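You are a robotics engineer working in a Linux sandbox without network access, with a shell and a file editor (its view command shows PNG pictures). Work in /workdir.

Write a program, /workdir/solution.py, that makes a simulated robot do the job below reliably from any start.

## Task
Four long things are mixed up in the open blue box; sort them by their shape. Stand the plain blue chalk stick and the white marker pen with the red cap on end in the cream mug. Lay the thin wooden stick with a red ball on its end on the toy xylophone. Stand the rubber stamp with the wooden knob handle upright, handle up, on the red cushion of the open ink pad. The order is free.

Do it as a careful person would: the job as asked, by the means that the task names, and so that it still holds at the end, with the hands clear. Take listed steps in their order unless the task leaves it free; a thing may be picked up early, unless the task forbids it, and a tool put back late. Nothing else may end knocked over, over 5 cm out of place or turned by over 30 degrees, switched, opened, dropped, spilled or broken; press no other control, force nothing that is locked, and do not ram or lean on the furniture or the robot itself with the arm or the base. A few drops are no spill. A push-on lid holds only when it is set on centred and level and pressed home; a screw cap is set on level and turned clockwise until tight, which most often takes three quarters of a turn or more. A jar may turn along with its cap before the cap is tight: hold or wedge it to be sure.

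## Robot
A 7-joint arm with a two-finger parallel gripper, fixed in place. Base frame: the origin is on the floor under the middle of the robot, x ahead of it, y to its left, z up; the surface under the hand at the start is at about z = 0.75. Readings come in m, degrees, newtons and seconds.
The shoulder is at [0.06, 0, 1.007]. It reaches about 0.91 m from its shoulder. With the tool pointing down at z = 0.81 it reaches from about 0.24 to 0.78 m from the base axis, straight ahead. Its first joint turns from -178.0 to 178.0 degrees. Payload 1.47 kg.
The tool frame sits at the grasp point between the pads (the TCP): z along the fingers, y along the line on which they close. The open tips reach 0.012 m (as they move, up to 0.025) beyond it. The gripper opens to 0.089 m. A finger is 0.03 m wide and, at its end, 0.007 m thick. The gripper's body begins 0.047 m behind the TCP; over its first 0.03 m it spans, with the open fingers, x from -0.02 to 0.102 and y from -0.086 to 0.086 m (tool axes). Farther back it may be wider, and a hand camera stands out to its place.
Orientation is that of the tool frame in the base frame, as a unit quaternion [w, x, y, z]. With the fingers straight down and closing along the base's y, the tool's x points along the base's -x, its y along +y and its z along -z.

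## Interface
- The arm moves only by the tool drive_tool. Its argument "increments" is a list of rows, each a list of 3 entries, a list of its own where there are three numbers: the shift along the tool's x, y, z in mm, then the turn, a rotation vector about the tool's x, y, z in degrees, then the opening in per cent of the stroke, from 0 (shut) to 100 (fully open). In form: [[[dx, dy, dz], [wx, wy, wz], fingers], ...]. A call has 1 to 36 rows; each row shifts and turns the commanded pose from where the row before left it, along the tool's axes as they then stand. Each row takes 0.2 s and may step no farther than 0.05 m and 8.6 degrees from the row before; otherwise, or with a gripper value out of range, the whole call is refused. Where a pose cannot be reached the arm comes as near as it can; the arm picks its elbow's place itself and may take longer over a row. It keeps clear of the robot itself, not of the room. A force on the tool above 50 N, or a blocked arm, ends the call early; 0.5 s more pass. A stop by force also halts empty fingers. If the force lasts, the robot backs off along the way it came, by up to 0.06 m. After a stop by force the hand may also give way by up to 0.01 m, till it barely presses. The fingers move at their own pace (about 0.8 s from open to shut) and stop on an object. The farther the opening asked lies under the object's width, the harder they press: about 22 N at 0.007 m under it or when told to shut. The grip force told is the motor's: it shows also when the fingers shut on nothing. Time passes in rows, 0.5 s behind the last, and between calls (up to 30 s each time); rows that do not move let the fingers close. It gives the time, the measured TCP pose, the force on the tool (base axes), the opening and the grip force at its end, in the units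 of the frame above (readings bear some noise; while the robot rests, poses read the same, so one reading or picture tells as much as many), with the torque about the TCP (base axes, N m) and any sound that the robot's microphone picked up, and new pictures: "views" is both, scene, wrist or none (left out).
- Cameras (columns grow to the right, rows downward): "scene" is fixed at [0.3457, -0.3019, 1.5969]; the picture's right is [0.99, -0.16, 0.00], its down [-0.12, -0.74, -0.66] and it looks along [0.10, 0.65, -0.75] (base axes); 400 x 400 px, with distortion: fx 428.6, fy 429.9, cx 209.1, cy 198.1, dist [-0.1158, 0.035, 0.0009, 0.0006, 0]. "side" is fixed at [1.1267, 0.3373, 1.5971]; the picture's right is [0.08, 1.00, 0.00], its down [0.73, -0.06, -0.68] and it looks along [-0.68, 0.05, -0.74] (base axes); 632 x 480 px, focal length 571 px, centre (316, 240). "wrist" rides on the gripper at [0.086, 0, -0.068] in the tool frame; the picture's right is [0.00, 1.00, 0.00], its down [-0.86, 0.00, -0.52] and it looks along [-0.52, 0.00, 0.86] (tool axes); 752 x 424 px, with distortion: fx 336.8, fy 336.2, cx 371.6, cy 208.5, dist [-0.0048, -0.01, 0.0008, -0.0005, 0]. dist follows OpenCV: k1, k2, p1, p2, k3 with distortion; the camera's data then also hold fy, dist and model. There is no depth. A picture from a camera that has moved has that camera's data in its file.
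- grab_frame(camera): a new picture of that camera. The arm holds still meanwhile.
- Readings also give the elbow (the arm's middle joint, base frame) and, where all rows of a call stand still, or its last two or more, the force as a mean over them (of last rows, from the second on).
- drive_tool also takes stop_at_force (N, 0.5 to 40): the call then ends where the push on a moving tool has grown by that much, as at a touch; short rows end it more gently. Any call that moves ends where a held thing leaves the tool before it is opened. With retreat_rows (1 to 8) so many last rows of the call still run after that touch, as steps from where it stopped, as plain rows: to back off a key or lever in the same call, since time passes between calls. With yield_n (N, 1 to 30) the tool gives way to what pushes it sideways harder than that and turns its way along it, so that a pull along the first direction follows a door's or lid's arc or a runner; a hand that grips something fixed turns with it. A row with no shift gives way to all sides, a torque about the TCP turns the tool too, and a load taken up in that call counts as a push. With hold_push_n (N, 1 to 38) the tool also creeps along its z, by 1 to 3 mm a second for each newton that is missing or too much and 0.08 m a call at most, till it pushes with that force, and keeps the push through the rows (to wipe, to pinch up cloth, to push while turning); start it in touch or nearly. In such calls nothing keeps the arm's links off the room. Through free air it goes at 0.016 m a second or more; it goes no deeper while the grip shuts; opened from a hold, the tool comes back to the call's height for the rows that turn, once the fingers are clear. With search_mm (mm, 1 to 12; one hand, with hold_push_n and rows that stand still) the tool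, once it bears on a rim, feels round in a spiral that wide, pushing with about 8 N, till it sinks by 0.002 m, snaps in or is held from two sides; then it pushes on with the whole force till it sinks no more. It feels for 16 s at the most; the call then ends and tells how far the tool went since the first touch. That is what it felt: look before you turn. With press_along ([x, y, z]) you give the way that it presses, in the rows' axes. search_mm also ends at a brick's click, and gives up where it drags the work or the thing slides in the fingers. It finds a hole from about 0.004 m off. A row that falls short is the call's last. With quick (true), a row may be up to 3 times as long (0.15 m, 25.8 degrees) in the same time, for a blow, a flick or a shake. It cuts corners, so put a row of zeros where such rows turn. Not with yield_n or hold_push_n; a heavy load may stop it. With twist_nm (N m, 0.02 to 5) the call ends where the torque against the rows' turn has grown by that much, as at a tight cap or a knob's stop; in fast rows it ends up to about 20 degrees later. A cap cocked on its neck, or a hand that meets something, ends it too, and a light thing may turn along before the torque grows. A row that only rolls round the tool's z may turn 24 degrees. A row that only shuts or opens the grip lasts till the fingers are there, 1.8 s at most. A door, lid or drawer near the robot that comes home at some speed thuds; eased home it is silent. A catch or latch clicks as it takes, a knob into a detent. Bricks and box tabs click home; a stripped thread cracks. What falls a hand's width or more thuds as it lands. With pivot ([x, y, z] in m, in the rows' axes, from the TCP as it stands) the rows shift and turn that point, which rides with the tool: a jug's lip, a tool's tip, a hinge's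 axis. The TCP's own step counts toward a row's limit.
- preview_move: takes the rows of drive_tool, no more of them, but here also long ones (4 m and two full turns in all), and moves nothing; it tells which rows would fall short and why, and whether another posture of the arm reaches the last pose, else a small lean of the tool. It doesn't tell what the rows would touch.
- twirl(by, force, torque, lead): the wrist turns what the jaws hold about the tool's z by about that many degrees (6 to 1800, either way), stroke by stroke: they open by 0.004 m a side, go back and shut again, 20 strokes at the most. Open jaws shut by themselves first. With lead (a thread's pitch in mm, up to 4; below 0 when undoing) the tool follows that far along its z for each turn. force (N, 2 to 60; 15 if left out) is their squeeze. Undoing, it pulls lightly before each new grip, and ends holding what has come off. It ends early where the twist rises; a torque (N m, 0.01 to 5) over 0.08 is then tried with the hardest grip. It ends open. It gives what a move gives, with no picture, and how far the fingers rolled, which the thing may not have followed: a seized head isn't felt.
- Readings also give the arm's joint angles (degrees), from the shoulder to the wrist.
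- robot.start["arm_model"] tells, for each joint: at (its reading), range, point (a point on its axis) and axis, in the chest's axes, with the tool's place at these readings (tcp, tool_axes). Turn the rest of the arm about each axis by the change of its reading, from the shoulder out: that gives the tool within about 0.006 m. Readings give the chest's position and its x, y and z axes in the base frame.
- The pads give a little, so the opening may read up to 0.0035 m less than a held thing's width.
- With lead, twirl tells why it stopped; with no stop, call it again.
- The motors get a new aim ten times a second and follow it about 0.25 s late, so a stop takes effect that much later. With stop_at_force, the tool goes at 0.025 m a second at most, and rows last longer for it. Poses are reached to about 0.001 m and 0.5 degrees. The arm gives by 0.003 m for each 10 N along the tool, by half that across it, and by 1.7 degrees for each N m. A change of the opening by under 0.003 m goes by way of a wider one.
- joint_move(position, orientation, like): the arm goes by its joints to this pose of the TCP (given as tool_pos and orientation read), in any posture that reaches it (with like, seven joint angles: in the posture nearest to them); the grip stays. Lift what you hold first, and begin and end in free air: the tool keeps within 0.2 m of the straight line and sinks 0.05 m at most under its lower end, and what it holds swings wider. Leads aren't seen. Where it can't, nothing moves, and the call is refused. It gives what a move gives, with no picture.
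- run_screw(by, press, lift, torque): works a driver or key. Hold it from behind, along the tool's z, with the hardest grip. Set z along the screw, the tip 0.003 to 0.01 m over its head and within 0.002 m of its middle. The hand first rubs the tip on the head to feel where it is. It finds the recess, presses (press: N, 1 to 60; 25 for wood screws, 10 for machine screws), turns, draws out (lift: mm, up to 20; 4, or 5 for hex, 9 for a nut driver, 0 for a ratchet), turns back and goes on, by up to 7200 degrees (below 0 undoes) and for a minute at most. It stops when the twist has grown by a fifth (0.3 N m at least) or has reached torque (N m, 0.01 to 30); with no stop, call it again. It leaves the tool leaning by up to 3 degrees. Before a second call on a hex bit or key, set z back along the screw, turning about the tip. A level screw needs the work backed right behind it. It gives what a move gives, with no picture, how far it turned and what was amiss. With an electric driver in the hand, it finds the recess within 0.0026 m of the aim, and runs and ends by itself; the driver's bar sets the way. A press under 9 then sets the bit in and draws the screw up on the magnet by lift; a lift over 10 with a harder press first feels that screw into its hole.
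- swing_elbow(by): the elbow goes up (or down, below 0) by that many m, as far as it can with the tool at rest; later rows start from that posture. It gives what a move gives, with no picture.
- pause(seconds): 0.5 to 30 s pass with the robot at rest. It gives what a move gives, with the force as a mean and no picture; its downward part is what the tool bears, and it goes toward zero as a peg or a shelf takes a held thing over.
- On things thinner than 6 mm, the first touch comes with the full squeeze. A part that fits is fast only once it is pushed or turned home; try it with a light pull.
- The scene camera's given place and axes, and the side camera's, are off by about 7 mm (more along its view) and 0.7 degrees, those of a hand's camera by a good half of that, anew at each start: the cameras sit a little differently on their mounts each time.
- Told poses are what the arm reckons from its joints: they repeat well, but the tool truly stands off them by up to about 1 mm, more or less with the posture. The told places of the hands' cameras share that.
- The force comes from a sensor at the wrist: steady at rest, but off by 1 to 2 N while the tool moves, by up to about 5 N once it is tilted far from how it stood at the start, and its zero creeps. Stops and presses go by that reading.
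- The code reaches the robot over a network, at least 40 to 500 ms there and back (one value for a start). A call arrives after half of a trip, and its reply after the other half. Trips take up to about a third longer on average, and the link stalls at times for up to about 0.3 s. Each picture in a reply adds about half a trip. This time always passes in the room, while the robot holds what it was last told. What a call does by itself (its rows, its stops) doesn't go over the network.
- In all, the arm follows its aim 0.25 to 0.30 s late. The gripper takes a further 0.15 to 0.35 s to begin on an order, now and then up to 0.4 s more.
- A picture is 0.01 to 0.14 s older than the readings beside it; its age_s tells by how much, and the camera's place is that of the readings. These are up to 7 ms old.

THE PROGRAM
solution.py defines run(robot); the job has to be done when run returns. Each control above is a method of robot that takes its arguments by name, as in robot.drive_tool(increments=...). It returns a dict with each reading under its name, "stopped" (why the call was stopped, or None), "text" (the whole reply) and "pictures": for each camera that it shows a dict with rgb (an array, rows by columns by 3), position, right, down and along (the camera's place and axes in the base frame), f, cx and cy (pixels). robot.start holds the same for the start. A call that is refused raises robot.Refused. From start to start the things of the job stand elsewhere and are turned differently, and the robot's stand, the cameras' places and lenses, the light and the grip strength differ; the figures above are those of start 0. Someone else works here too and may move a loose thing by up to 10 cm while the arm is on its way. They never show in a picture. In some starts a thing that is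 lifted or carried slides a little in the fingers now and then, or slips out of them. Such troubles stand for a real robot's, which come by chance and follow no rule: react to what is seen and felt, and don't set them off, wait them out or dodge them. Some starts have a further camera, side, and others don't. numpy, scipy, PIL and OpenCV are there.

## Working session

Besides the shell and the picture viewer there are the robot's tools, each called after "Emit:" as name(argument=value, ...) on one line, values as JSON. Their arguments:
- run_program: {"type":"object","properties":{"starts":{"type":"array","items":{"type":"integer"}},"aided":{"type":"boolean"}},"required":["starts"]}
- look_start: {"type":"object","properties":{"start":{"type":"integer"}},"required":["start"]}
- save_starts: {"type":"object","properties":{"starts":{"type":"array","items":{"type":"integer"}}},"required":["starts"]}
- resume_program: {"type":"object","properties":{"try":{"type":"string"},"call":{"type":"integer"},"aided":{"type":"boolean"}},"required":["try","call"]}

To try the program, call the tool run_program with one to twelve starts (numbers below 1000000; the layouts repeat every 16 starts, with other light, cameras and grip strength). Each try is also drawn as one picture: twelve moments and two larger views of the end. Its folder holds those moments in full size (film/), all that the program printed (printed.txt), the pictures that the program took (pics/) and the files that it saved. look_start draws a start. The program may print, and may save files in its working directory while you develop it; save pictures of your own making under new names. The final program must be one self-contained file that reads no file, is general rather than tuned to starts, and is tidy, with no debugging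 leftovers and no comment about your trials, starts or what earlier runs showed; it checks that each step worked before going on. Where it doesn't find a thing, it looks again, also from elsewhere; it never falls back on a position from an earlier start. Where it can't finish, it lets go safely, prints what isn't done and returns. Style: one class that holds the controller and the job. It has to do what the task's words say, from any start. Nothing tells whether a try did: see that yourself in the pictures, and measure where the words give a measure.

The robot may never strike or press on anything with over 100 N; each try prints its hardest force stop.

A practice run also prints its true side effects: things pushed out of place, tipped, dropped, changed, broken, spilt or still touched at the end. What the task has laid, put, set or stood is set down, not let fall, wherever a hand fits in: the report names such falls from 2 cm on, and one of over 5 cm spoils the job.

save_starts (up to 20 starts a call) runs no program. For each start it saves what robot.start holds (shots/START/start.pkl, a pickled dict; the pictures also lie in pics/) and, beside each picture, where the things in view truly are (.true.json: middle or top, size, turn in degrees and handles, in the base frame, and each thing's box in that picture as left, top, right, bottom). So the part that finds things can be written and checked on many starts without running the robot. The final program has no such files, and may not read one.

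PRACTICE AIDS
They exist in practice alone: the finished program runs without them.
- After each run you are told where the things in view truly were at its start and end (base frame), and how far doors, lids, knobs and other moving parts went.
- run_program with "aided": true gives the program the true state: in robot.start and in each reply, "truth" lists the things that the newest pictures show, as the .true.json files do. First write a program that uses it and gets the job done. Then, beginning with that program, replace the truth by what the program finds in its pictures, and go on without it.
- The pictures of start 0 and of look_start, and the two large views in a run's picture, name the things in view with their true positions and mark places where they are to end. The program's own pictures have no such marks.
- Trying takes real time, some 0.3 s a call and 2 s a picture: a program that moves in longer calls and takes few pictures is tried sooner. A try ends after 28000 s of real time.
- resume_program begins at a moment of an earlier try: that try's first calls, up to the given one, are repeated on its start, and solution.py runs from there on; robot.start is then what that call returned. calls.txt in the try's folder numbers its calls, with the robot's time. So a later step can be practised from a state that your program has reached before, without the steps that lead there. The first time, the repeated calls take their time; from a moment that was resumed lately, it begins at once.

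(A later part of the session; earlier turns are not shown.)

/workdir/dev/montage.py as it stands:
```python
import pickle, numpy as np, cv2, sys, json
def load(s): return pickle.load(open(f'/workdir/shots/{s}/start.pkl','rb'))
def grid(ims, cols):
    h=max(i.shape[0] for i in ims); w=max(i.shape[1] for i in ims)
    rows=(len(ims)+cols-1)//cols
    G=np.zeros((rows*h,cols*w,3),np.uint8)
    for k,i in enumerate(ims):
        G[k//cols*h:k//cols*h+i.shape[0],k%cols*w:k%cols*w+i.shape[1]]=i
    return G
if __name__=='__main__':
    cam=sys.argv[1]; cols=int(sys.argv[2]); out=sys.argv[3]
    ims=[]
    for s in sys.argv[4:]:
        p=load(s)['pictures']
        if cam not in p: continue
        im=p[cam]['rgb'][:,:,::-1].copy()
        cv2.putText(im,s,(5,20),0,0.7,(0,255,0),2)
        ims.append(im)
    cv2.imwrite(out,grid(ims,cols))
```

View /workdir/dev/m_scene.png

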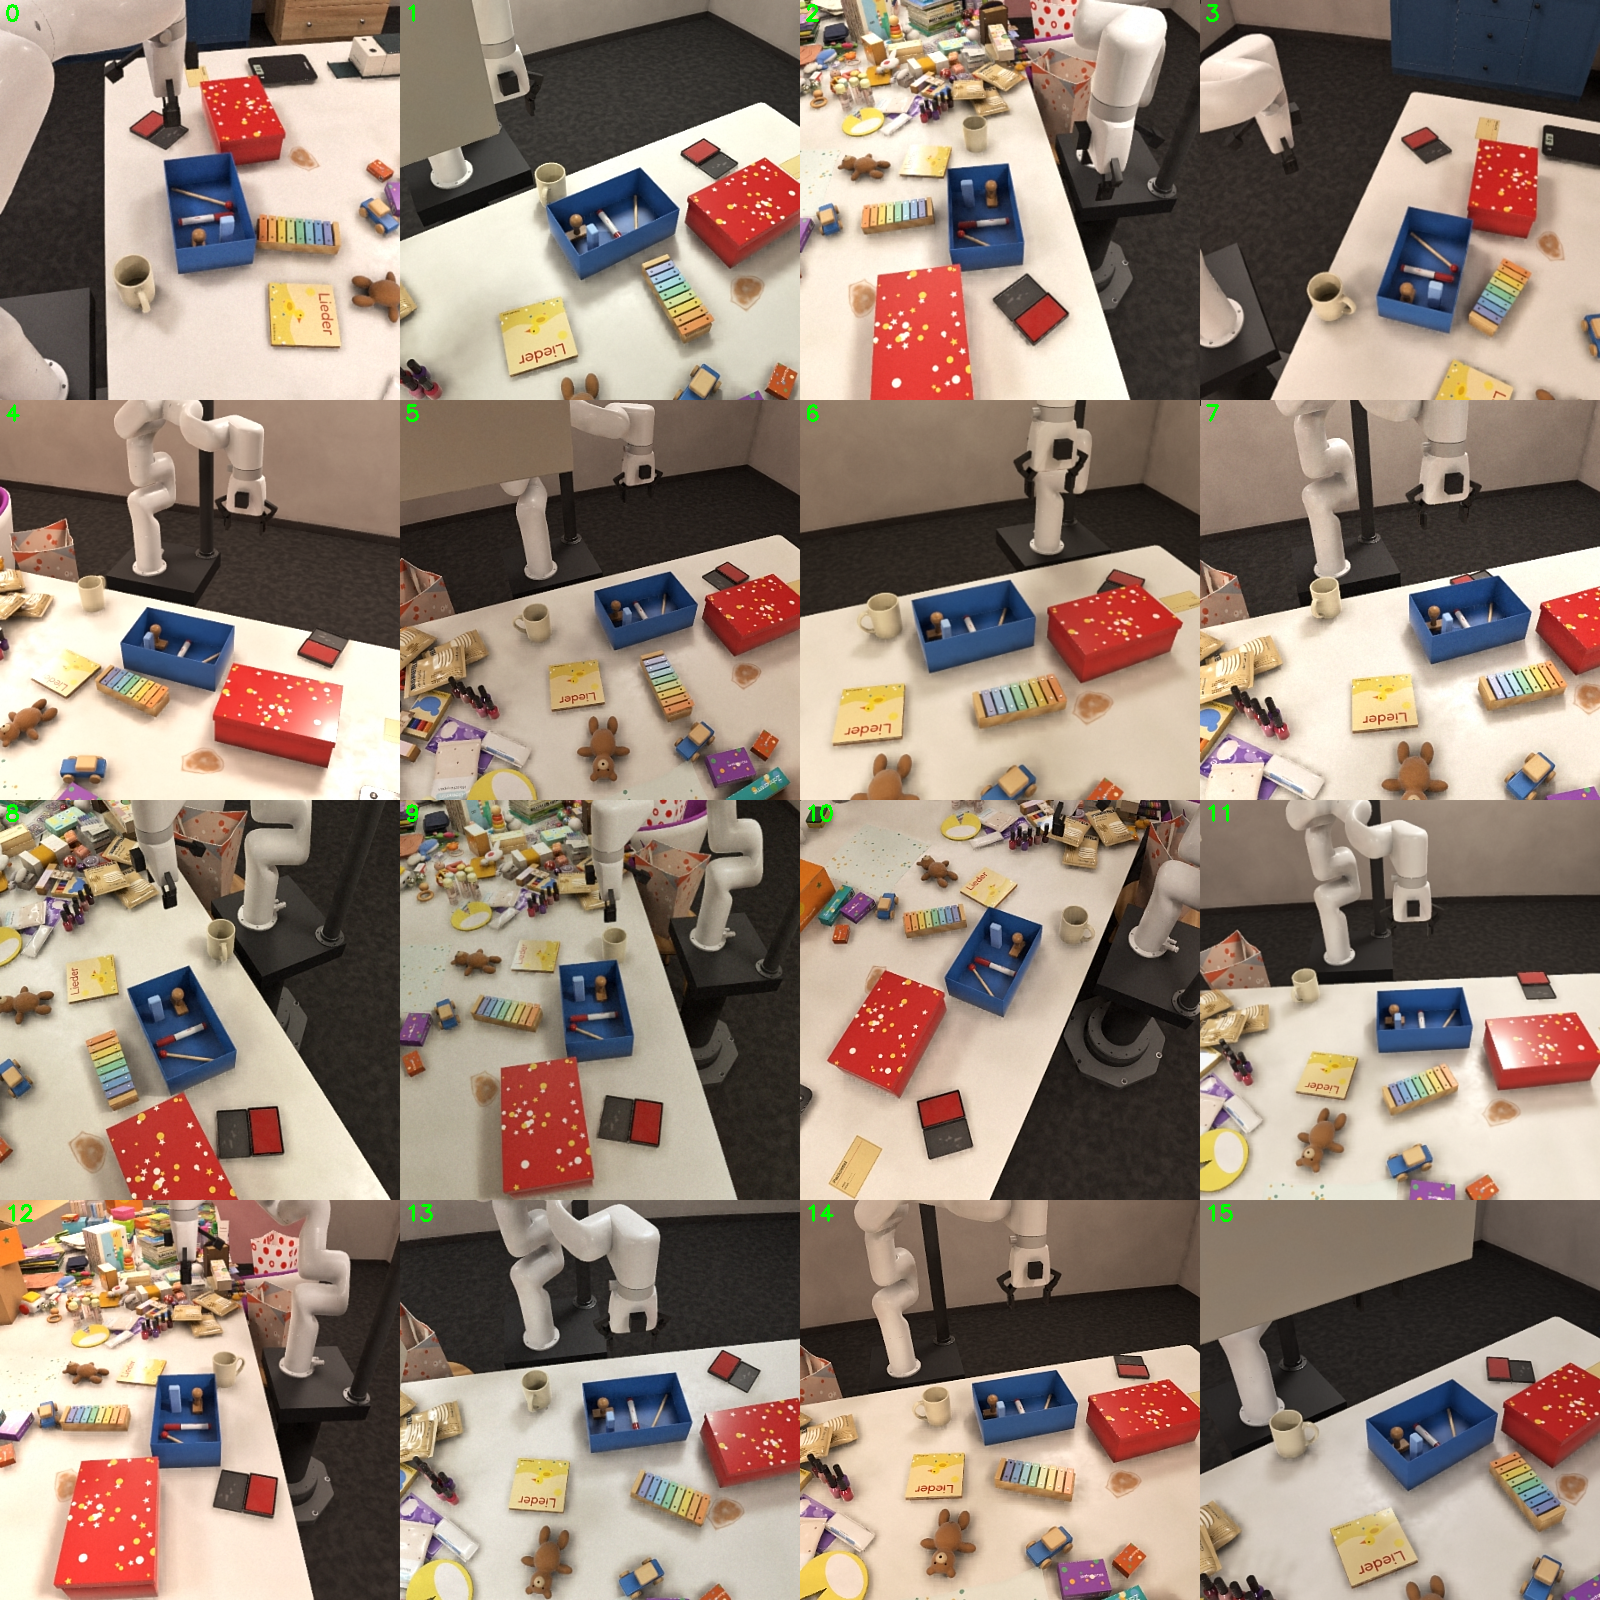

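View /workdir/dev/m_w0.png

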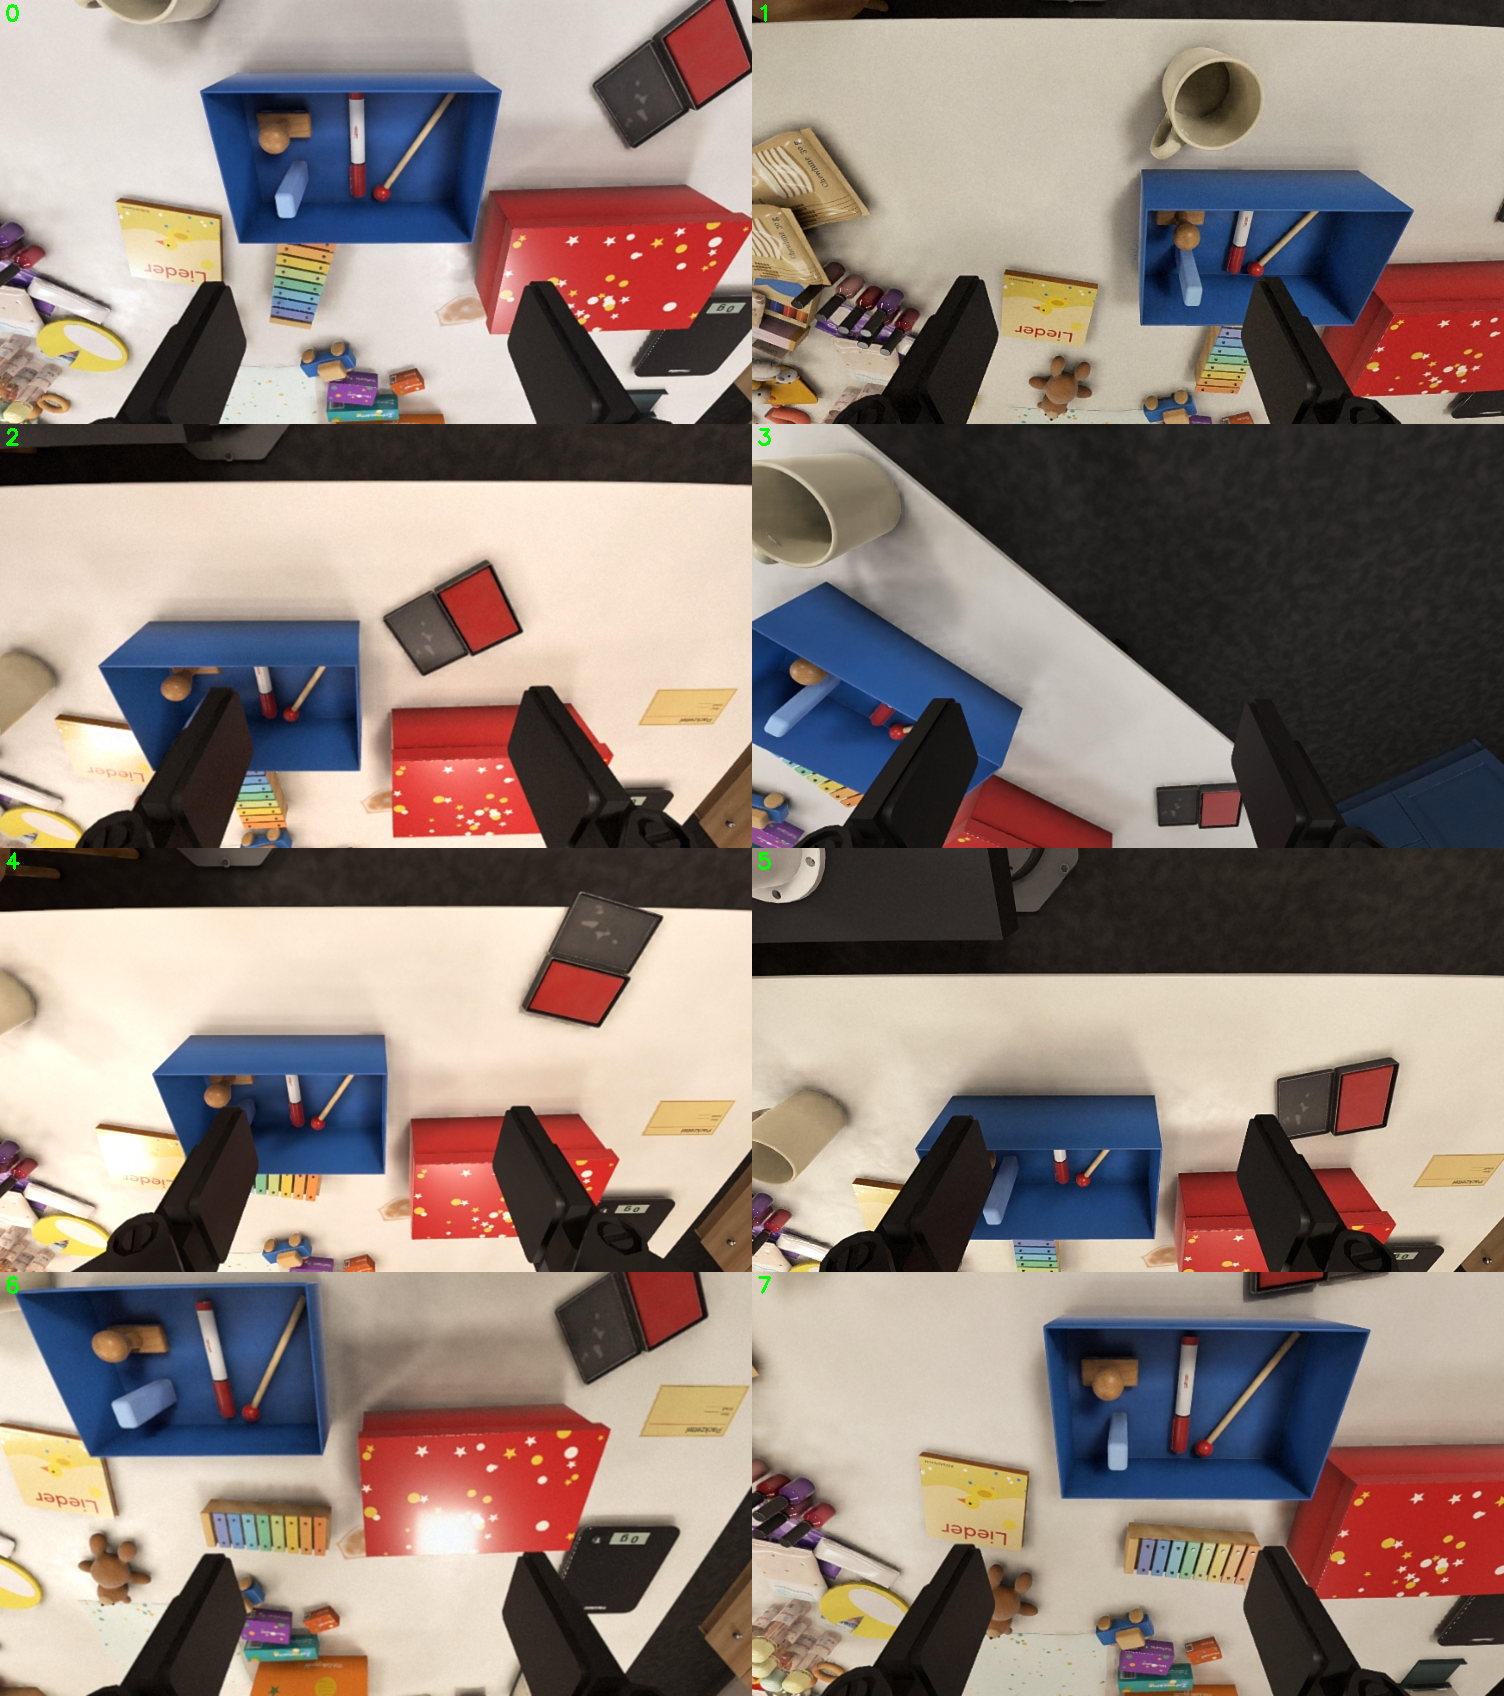

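View /workdir/dev/m_w1.png

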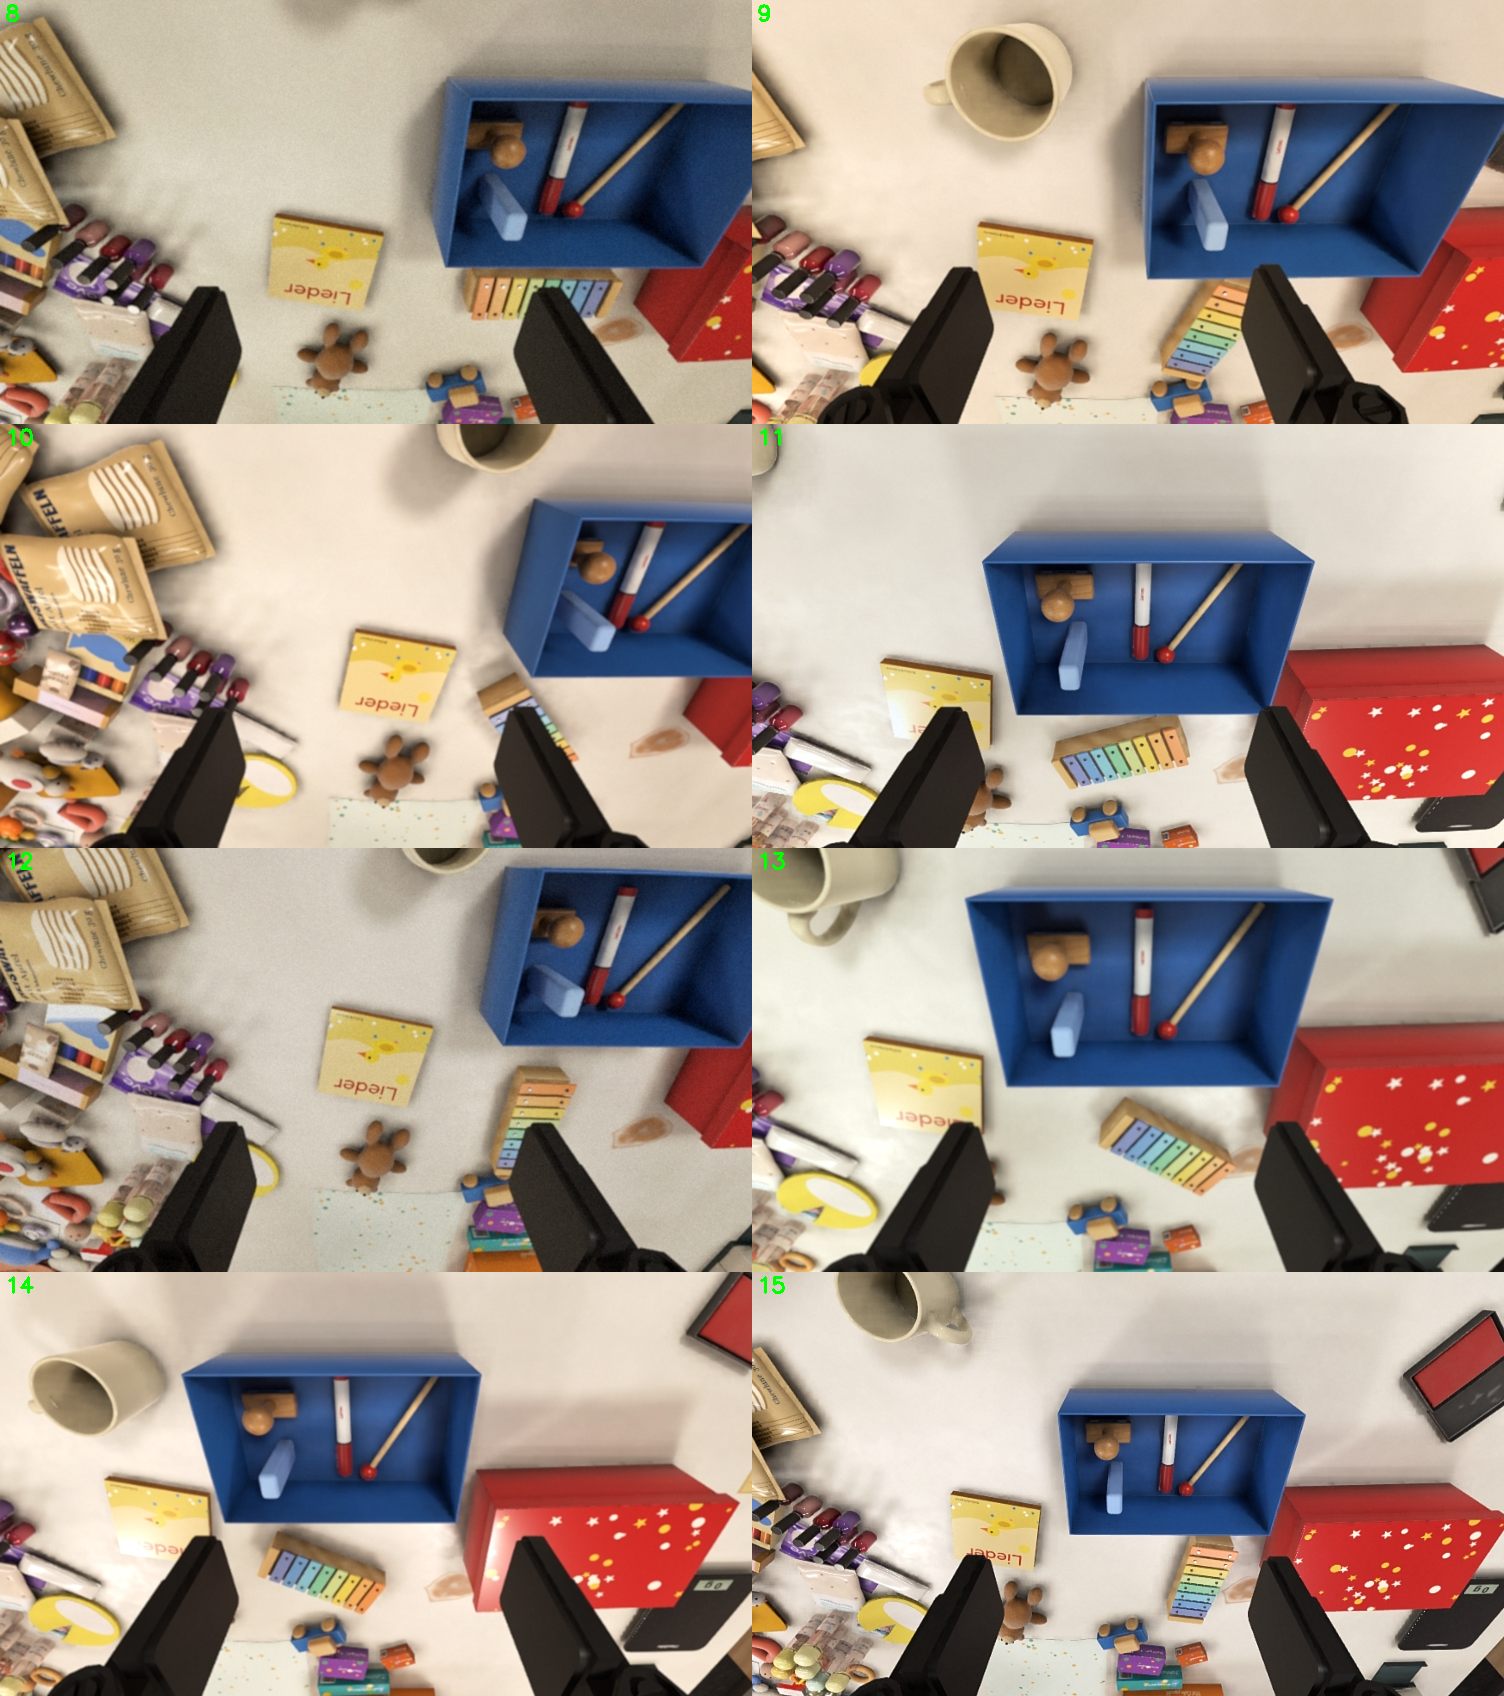

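```bash
cd /workdir; cat > dev/a1.py <<'E'
import sys; sys.path.insert(0,'dev')
from montage import *
from scipy.spatial.transform import Rotation as Ro
np.set_printoptions(precision=4,suppress=True,linewidth=200)
for s in range(20):
    st=load(s); q=st['orientation']; R=Ro.from_quat([*q[1:],q[0]]).as_matrix(); p=np.array(st['tool_pos'])
    w=st['pictures']['wrist']
    print(s,R.T@(w['position']-p),R.T@w['along'],R.T@w['right'],w['f'],w['cx'],w['cy'],w['rgb'].shape[:2], w.get('dist')[:2], '|', st['pictures']['scene']['position'], st['pictures']['side']['position'])
ims=[]
for s in range(20):
    st=load(s)
    for c in ['side','scene']:
        w=st['pictures'][c]; P=np.array(st['tool_pos'])+[-0.02,0,0.08]-w['position']
        u=w['cx']+w['f']*(P@w['right'])/(P@w['along']); v=w['cy']+w['f']*(P@w['down'])/(P@w['along'])
        r=int(w['f']*0.15/(P@w['along']))
        h,wd=w['rgb'].shape[:2]
        if r*.6<u<wd-r*.6 and r*.6<v<h-r*.6:
            im=cv2.getRectSubPix(w['rgb'][:,:,::-1].copy(),(2*r,2*r),(u,v))
            im=(255*(im/255.)**0.6).astype(np.uint8)
            im=cv2.resize(im,(360,360),interpolation=cv2.INTER_CUBIC); cv2.putText(im,f'{s}{c}',(5,20),0,0.7,(0,255,0),2); ims.append(im)
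print(len(ims))
cv2.imwrite('dev/v.png',grid(ims[:16],4))
E
python3 dev/a1.py
```

```text
0 [ 0.0864  0.0014 -0.0668] [-0.5165  0.0028  0.8563] [ 0.0016  1.     -0.0022] 336.8 371.6 208.5 (424, 752) [-0.0048 -0.01  ] | [ 0.3457 -0.3019  1.5969] [1.1267 0.3373 1.5971]
1 [ 0.0856  0.0014 -0.067 ] [-0.5174  0.0007  0.8557] [ 0.0008  1.     -0.0003] 336.8 371.6 208.5 (424, 752) [-0.0048 -0.01  ] | [ 1.0414 -0.0422  1.5527] [0.4072 1.0101 1.6815]
2 [ 0.0876  0.0004 -0.0675] [-0.5185 -0.0003  0.8551] [-0.0003  1.      0.0002] 336.8 371.6 208.5 (424, 752) [-0.0048 -0.01  ] | [0.4715 0.8721 1.5475] [1.0847 0.4336 1.5476]
3 [ 0.0853  0.0002 -0.0672] [-0.5171 -0.0002  0.856 ] [0.0001 1.     0.0003] 336.8 371.6 208.5 (424, 752) [-0.0048 -0.01  ] | [ 0.2514 -0.5901  1.6514] [ 1.2769 -0.882   1.696 ]
4 [ 0.0862 -0.0011 -0.0665] [-0.5154 -0.0014  0.857 ] [-0.0017  1.      0.0006] 336.8 371.6 208.5 (424, 752) [-0.0048 -0.01  ] | [1.4412 0.7264 1.7093] [ 0.4549 -0.5527  1.5113]
5 [ 0.0876  0.0001 -0.0675] [-0.5173  0.      0.8558] [-0.0012  1.     -0.0007] 336.8 371.6 208.5 (424, 752) [-0.0048 -0.01  ] | [ 1.1418 -0.1369  1.5707] [0.8641 0.9225 1.5711]
6 [ 0.0875 -0.0003 -0.0671] [-0.5176 -0.0011  0.8557] [-0.0015  1.      0.0005] 336.8 371.6 208.5 (424, 752) [-0.0048 -0.01  ] | [ 1.1855 -0.5905  1.4476] [ 0.0824 -0.8351  1.5785]
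7 [ 0.0873  0.0003 -0.0673] [-0.5162  0.0018  0.8565] [ 0.0013  1.     -0.0013] 336.8 371.6 208.5 (424, 752) [-0.0048 -0.01  ] | [ 1.1589 -0.0831  1.4526] [0.3503 0.8919 1.4526]
8 [ 0.0867 -0.0012 -0.067 ] [-0.5169 -0.0012  0.8561] [-0.0002  1.      0.0013] 336.8 371.6 208.5 (424, 752) [-0.0048 -0.01  ] | [0.6025 0.7976 1.7057] [0.1153 1.0247 1.9881]
9 [ 0.0853  0.0009 -0.0671] [-0.5159  0.0003  0.8566] [-0.0001  1.     -0.0005] 336.8 371.6 208.5 (424, 752) [-0.0048 -0.01  ] | [0.5558 0.9515 1.6477] [1.2639 0.2643 1.5399]
10 [ 0.0863 -0.0014 -0.0671] [-0.5166 -0.0006  0.8563] [-0.0012  1.      0.    ] 336.8 371.6 208.5 (424, 752) [-0.0048 -0.01  ] | [0.151  0.8813 1.7573] [0.9531 0.6566 1.758 ]
11 [ 0.0873  0.0007 -0.0672] [-0.5173 -0.0006  0.8558] [0.0011 1.     0.0015] 336.8 371.6 208.5 (424, 752) [-0.0048 -0.01  ] | [1.2714 0.2187 1.5736] [0.4988 1.1218 1.5735]
12 [ 0.0854  0.0008 -0.0676] [-0.5166 -0.0009  0.8563] [-0.0007  1.      0.0005] 336.8 371.6 208.5 (424, 752) [-0.0048 -0.01  ] | [0.4151 0.9942 1.4844] [-0.242   0.5232  1.4843]
13 [ 0.0866 -0.0014 -0.0673] [-0.5187  0.0006  0.855 ] [-0.002   1.     -0.0018] 336.8 371.6 208.5 (424, 752) [-0.0048 -0.01  ] | [1.0191 0.0834 1.6781] [ 0.5026 -0.3584  1.6779]
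14 [ 0.0875  0.0006 -0.0674] [-0.5173  0.      0.8559] [-0.0007  1.     -0.0004] 336.8 371.6 208.5 (424, 752) [-0.0048 -0.01  ] | [1.219  0.1089 1.4797] [1.112  0.6964 1.6079]
15 [ 0.085  -0.0002 -0.0671] [-0.5169  0.0012  0.8561] [ 0.0009  1.     -0.0009] 336.8 371.6 208.5 (424, 752) [-0.0048 -0.01  ] | [ 1.0645 -0.2201  1.559 ] [0.3348 1.1042 1.5585]
16 [ 0.0869 -0.001  -0.0675] [-0.5164  0.      0.8564] [-0.0014  1.     -0.0008] 336.8 371.6 208.5 (424, 752) [-0.0048 -0.01  ] | [ 0.7157 -0.1108  1.7044] [0.3085 1.2178 1.9789]
17 [ 0.0862  0.0013 -0.0672] [-0.5174  0.0004  0.8558] [ 0.0004  1.     -0.0002] 336.8 371.6 208.5 (424, 752) [-0.0048 -0.01  ] | [ 0.6893 -0.1907  1.6439] [0.5205 1.404  1.785 ]
18 [ 0.087  -0.0016 -0.0671] [-0.5158 -0.0004  0.8567] [-0.0016  1.     -0.0005] 336.8 371.6 208.5 (424, 752) [-0.0048 -0.01  ] | [ 1.0469 -0.1887  1.5108] [0.8436 0.8102 1.4818]
19 [ 0.0851 -0.0001 -0.0673] [-0.518   0.0015  0.8554] [ 0.0011  1.     -0.001 ] 336.8 371.6 208.5 (424, 752) [-0.0048 -0.01  ] | [ 1.199  -0.0376  1.6989] [ 0.3284 -0.5652  1.6986]
28
```

View /workdir/dev/v.png

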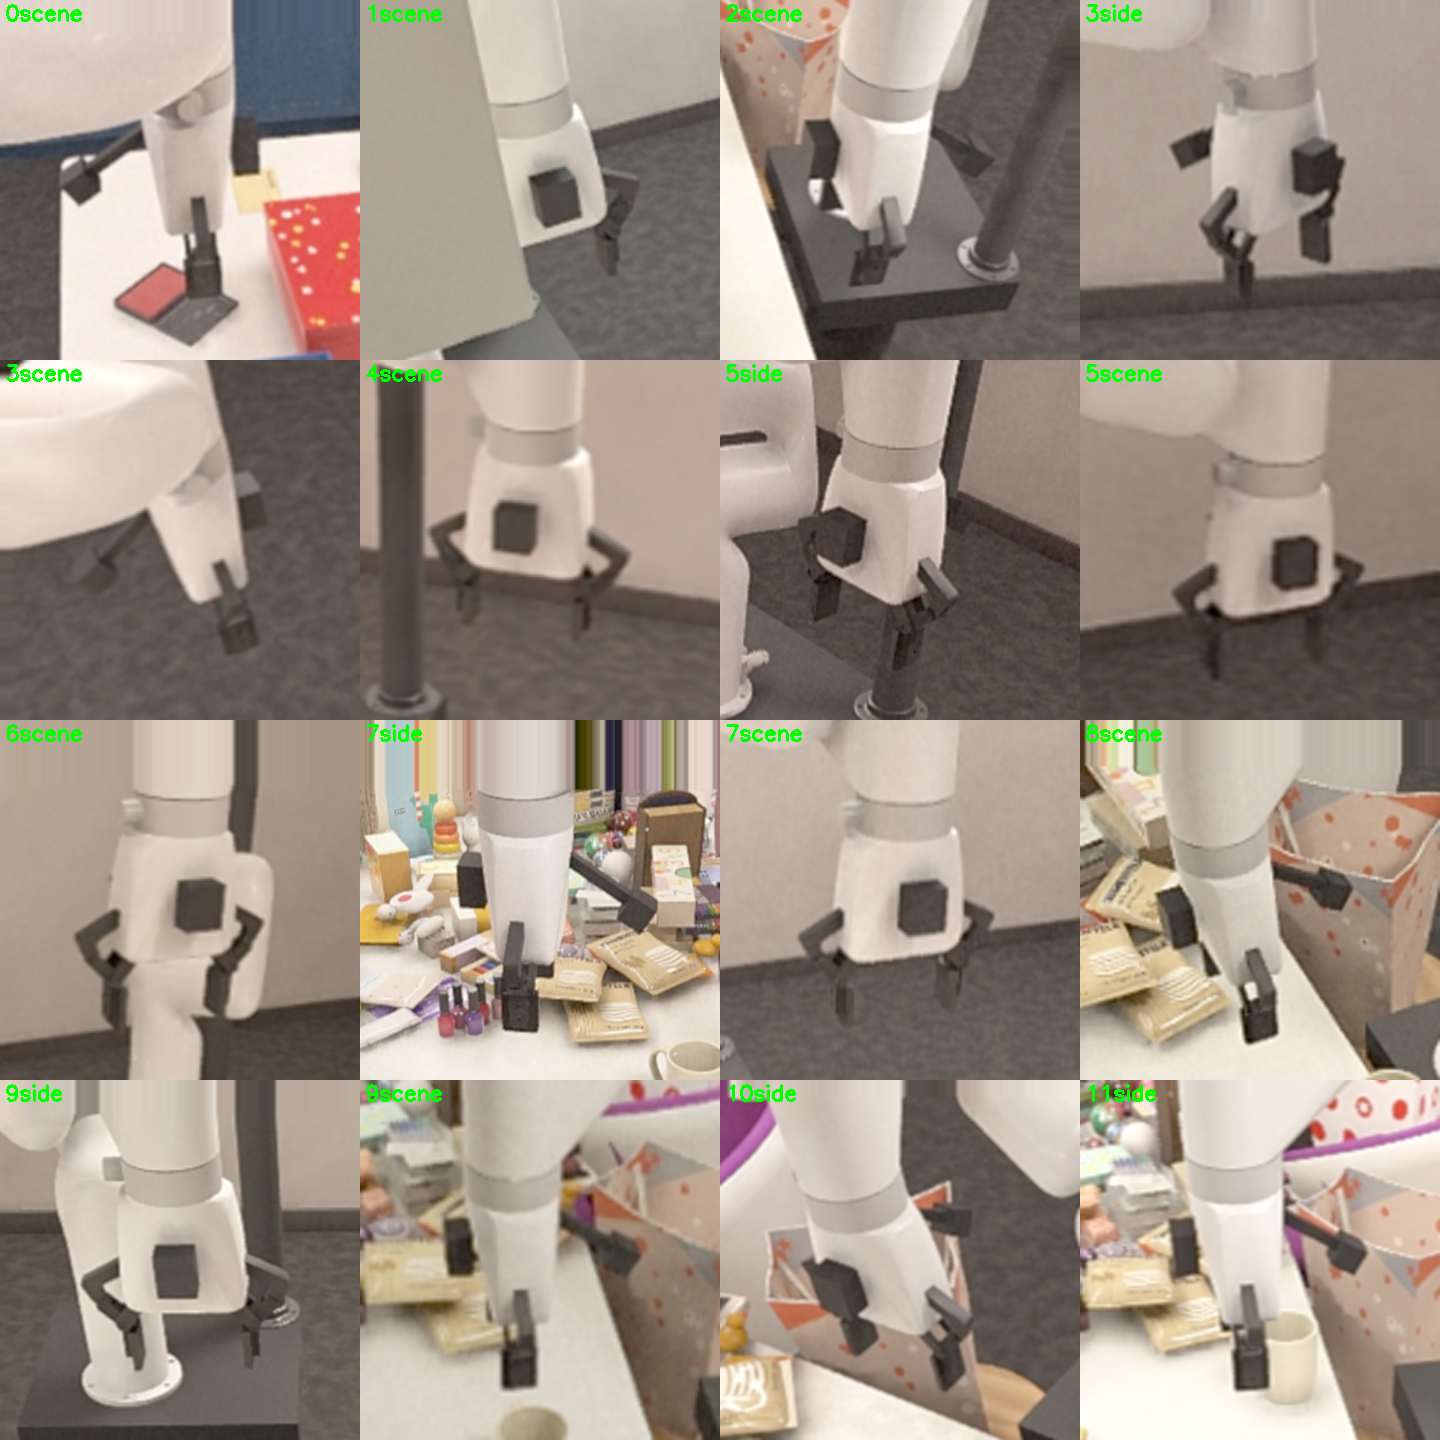

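```bash
cd /workdir; cat > dev/a2.py <<'E'
import sys; sys.path.insert(0,'dev')
from montage import *
np.set_printoptions(precision=4,suppress=True,linewidth=200)
def ray(w,u,v):
    K=np.array([[w['f'],0,w['cx']],[0,w.get('fy',w['f']),w['cy']],[0,0,1]])
    x,y=cv2.undistortPoints(np.array([[[u,v]]],float),K,np.array(w.get('dist',np.zeros(5)),float))[0,0]
    return w['position'],x*w['right']+y*w['down']+w['along']
def onz(w,u,v,z):
    o,d=ray(w,u,v); return o+d*(z-o[2])/d[2]
print(onz(load(0)['pictures']['side'],207,118,0.74),onz(load(0)['pictures']['side'],131,162,0.74))
print(onz(load(2)['pictures']['scene'],361,185,0.74))
print(onz(load(8)['pictures']['scene'],331,135,0.74))
print(onz(load(4)['pictures']['scene'],207,152,0.74))
ims=[]
for s in range(16):
    im=load(s)['pictures']['side']['rgb'][:,:,::-1].copy()
    k=400/im.shape[1]
    im=cv2.resize(im,None,fx=k,fy=k,interpolation=cv2.INTER_AREA); cv2.putText(im,f'{s}',(5,20),0,0.7,(0,255,0),2); ims.append(im)
cv2.imwrite('dev/v.png',grid(ims,4))
E
python3 dev/a2.py
cat > solution.py <<'E'
import numpy as np, pickle, time
from scipy.spatial.transform import Rotation as Ro
np.set_printoptions(precision=4,suppress=True,linewidth=200)
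def pose(r):
    q=r['orientation']; return np.array(r['tool_pos']),Ro.from_quat([*q[1:],q[0]]).as_matrix()
def quat(R):
    q=Ro.from_matrix(R).as_quat(); return [q[3],q[0],q[1],q[2]]
def frame(az,tilt):
    h=np.array([np.cos(az),np.sin(az),0]); up=np.array([0,0,1.])
    z=h*np.sin(tilt)-up*np.cos(tilt); x=h*np.cos(tilt)+up*np.sin(tilt)
    return np.c_[x,np.cross(z,x),z]
def run(robot):
    import os,sys; print(os.getcwd(),sys.version,os.cpu_count())
    s=robot.start
    print({k:v for k,v in s.items() if k not in('pictures','text')})
    R=frame(0.3,np.radians(31)); p=np.array([0.45,0.35,1.02])
    r=robot.joint_move(position=p.tolist(),orientation=quat(R),like=[35,0,0,90,0,60,0]); print(r['text']); print(list(r))
    r=robot.grab_frame(camera='wrist'); print(r['text']); print(list(r))
    r=robot.preview_move(increments=[[[100,0,0],[0,0,0],100],[[600,0,0],[0,0,0],100]]); print(r['text']); print(list(r))
    p0,R0=pose(robot.pause(seconds=0.5))
    for i in range(5):
        r=robot.drive_tool(increments=[[[0,30,0],[0,0,0],100]]*3); print(r['clock'],R0.T@(pose(r)[0]-p0),r['ft_force'],r['joint angles'])
        r=robot.drive_tool(increments=[[[0,-30,0],[0,0,0],100]]*3); print(r['clock'],R0.T@(pose(r)[0]-p0),r['ft_force'],r['joint angles'])
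    print(r['text'])
    r=robot.pause(seconds=1); print(R0.T@(pose(r)[0]-p0))
    for w in (50,30,10,0):
        r=robot.drive_tool(increments=[[[0,0,0],[0,0,0],w]],views='wrist'); print(r['clock'],r['gripper_width'],r['gripper_force'],r['stopped'])
    r=robot.drive_tool(increments=[[[0,0,0],[0,0,0],100]],views='both'); print(r['text'])
    p,R=pose(r)
    for az,t,c in [(0,31,(0.45,0.35,1.15)),(1.57,31,(0.45,0.35,1.1)),(-0.8,20,(0.5,0.3,1.05)),(1.2,31,(0.3,0.7,1.0)),(0.5,0,(0.36,0.2,1.05)),(0.4,31,(0.65,0.26,1.05))]:
        R=frame(az,np.radians(t)); p=np.array(c)-R@[0.086,0,-0.068]
        try:
            r=robot.joint_move(position=p.tolist(),orientation=quat(R),like=[35,0,0,90,0,60,0]); print(r['clock'],pose(r)[0]-p,r['joint angles'],r['ft_force'])
        except robot.Refused as e: print('refused',e)
        r=robot.grab_frame(camera='wrist')
        w=r['pictures']['wrist']; p,R=pose(r); print(R.T@(w['position']-p),R.T@w['along'],w['age_s'])
E
```

```text
[-0.1008  0.1553  0.74  ] [ 0.0603 -0.0126  0.74  ]
[-0.114   0.1283  0.74  ]
[-0.1049  0.1691  0.74  ]
[-0.1608  0.1462  0.74  ]
```

View /workdir/dev/v.png

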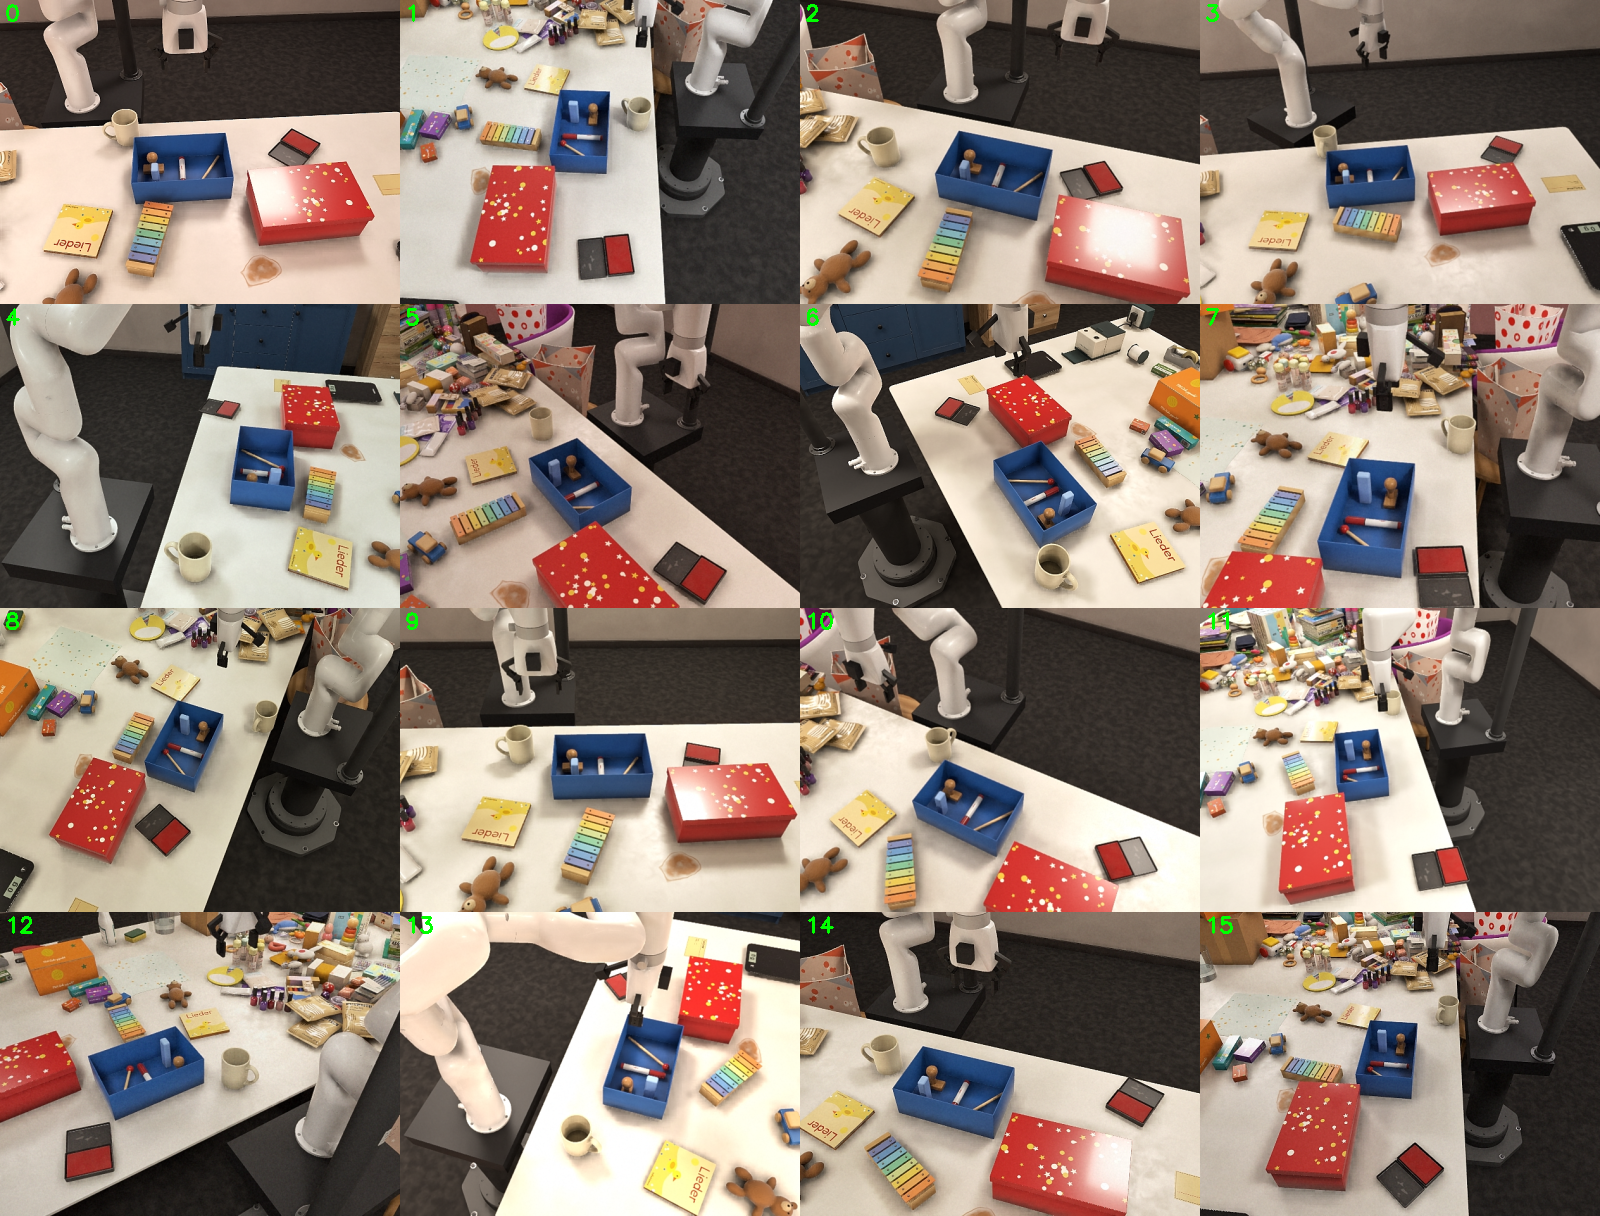

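Emit:
run_program(starts=[0], aided=true)

```text
start 0: the program crashed; ended at 31 s after 22 calls; force stops 0; side effects: none; picture: runs/002_start0/film.png
truly, at the start (base frame, m): chalk stick middle [0.485, 0.275, 0.802], turned -90.0 degrees; rubber stamp middle [0.42, 0.265, 0.793], turned -90.0 degrees; ink pad top [0.34, 0.74, 0.764], turned -135.0 degrees; marker pen middle [0.45, 0.35, 0.763], turned 0.0 degrees; xylophone mallet middle [0.45, 0.422, 0.765], turned -32.0 degrees; toy xylophone middle [0.653, 0.26, 0.771], turned -105.0 degrees; gift box middle [0.45, 0.35, 0.798], turned -90.0 degrees; mug middle [0.276, 0.163, 0.797], turned -74.0 degrees; gift box lid middle [0.599, 0.67, 0.839], turned -88.0 degrees
truly, at the end (base frame, m): chalk stick middle [0.485, 0.275, 0.802], turned -90.0 degrees; rubber stamp middle [0.42, 0.265, 0.793], turned -90.0 degrees; ink pad top [0.34, 0.74, 0.764], turned -135.0 degrees; marker pen middle [0.45, 0.35, 0.763], turned 0.0 degrees; xylophone mallet middle [0.45, 0.422, 0.765], turned -32.0 degrees; toy xylophone middle [0.653, 0.26, 0.771], turned -105.0 degrees; gift box middle [0.45, 0.35, 0.798], turned -90.0 degrees; mug middle [0.276, 0.163, 0.797], turned -74.0 degrees; gift box lid middle [0.599, 0.67, 0.839], turned -88.0 degrees
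, 34.7, 128.5, -14.6, 33.4, 38.4]
9.8 [-0.0011  0.0896 -0.0007] [-0.2, 0.3, 1.1] [11.2, -17.3, 22.5, 136.6, -4.2, 29.5, 20.3]
11.2 [ 0.0001  0.0005 -0.0003] [0.4, 0.7, 1.0] [9.3, -10.6, 34.8, 128.5, -14.6, 33.3, 38.4]
12.5 [-0.0006  0.09   -0.0004] [-0.4, 0.3, 0.6] [11.0, -17.3, 22.5, 136.6, -4.1, 29.5, 20.1]
13.9 [-0.0004  0.0001 -0.0002] [-0.3, 0.1, 0.5] [9.2, -10.7, 35.0, 128.6, -14.5, 33.3, 38.3]
15.4 [-0.0007  0.09   -0.0002] [-0.1, 0.4, 0.6] [10.8, -17.2, 22.8, 136.5, -4.1, 29.6, 20.3]
16.7 [ 0.0003 -0.     -0.0001] [-0.4, 0.5, 0.6] [9.0, -10.5, 35.2, 128.4, -14.6, 33.3, 38.4]
18.1 [-0.0009  0.0894 -0.0004] [-0.2, 0.3, 1.0] [10.8, -17.2, 22.9, 136.6, -4.0, 29.5, 20.2]
19.4 [ 0.      0.0004 -0.0005] [-0.1, 0.5, 0.5] [8.9, -10.7, 35.3, 128.5, -14.4, 33.3, 38.3]
clock: 19.4
tool_pos: [0.4503, 0.3497, 1.0201]
orientation: [-0.041, 0.953, 0.144, 0.264]
ft_force: [-0.1, 0.5, 0.5]
moment: [-0.06, 0.01, -0.04]
gripper_width: 0.0888
gripper_force: 0.1
joint angles: [8.9, -10.7, 35.3, 128.5, -14.4, 33.3, 38.3]
elbow: [0.0431, 0.0278, 1.3029]
joints allow a turn about the tool's z of: [180.0, -220.0]
chest position: [0.0001, 0.0001, 1.0069]
chest axes: [[1.0, 0.0, 0.0], [0.0, 1.0, 0.0], [0.0, 0.0, 1.0]]
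[-0.0002  0.0002 -0.0004]
22.8 0.0441 0.1 None
24.1 0.0273 0.0 None
25.5 0.008 0.1 None
26.7 0.0 16.2 None
clock: 28.7
tool_pos: [0.4501, 0.3498, 1.02]
orientation: [-0.041, 0.953, 0.144, 0.265]
ft_force: [-0.5, 0.4, 0.8]
mean force: [-0.39, 0.37, 0.82]
moment: [-0.08, 0.0, -0.04]
gripper_width: 0.0888
gripper_force: 0.1
joint angles: [9.0, -10.7, 35.2, 128.6, -14.3, 33.2, 38.1]
elbow: [0.0431, 0.0278, 1.3029]
joints allow a turn about the tool's z of: [180.0, -220.0]
chest position: [0.0001, 0.0001, 1.0069]
chest axes: [[1.0, 0.0, 0.0], [0.0, 1.0, 0.0], [0.0, 0.0, 1.0]]
30.1 [ 0.0001 -0.0001  0.0001] [-5.4, -19.5, 53.3, 124.4, -10.2, 46.8, 54.7] [-0.2, 0.5, 0.8]
Traceback (most recent call last):
  File "solution.py", line 36, in run
    w=r['pictures']['wrist']; p,R=pose(r); print(R.T@(w['position']-p),R.T@w['along'],w['age_s'])
                                  ~~~~^^^
  File "solution.py", line 5, in pose
    q=r['orientation']; return np.array(r['tool_pos']),Ro.from_quat([*q[1:],q[0]]).as_matrix()
      ~^^^^^^^^^^^^^^^
KeyError: 'orientation'
```

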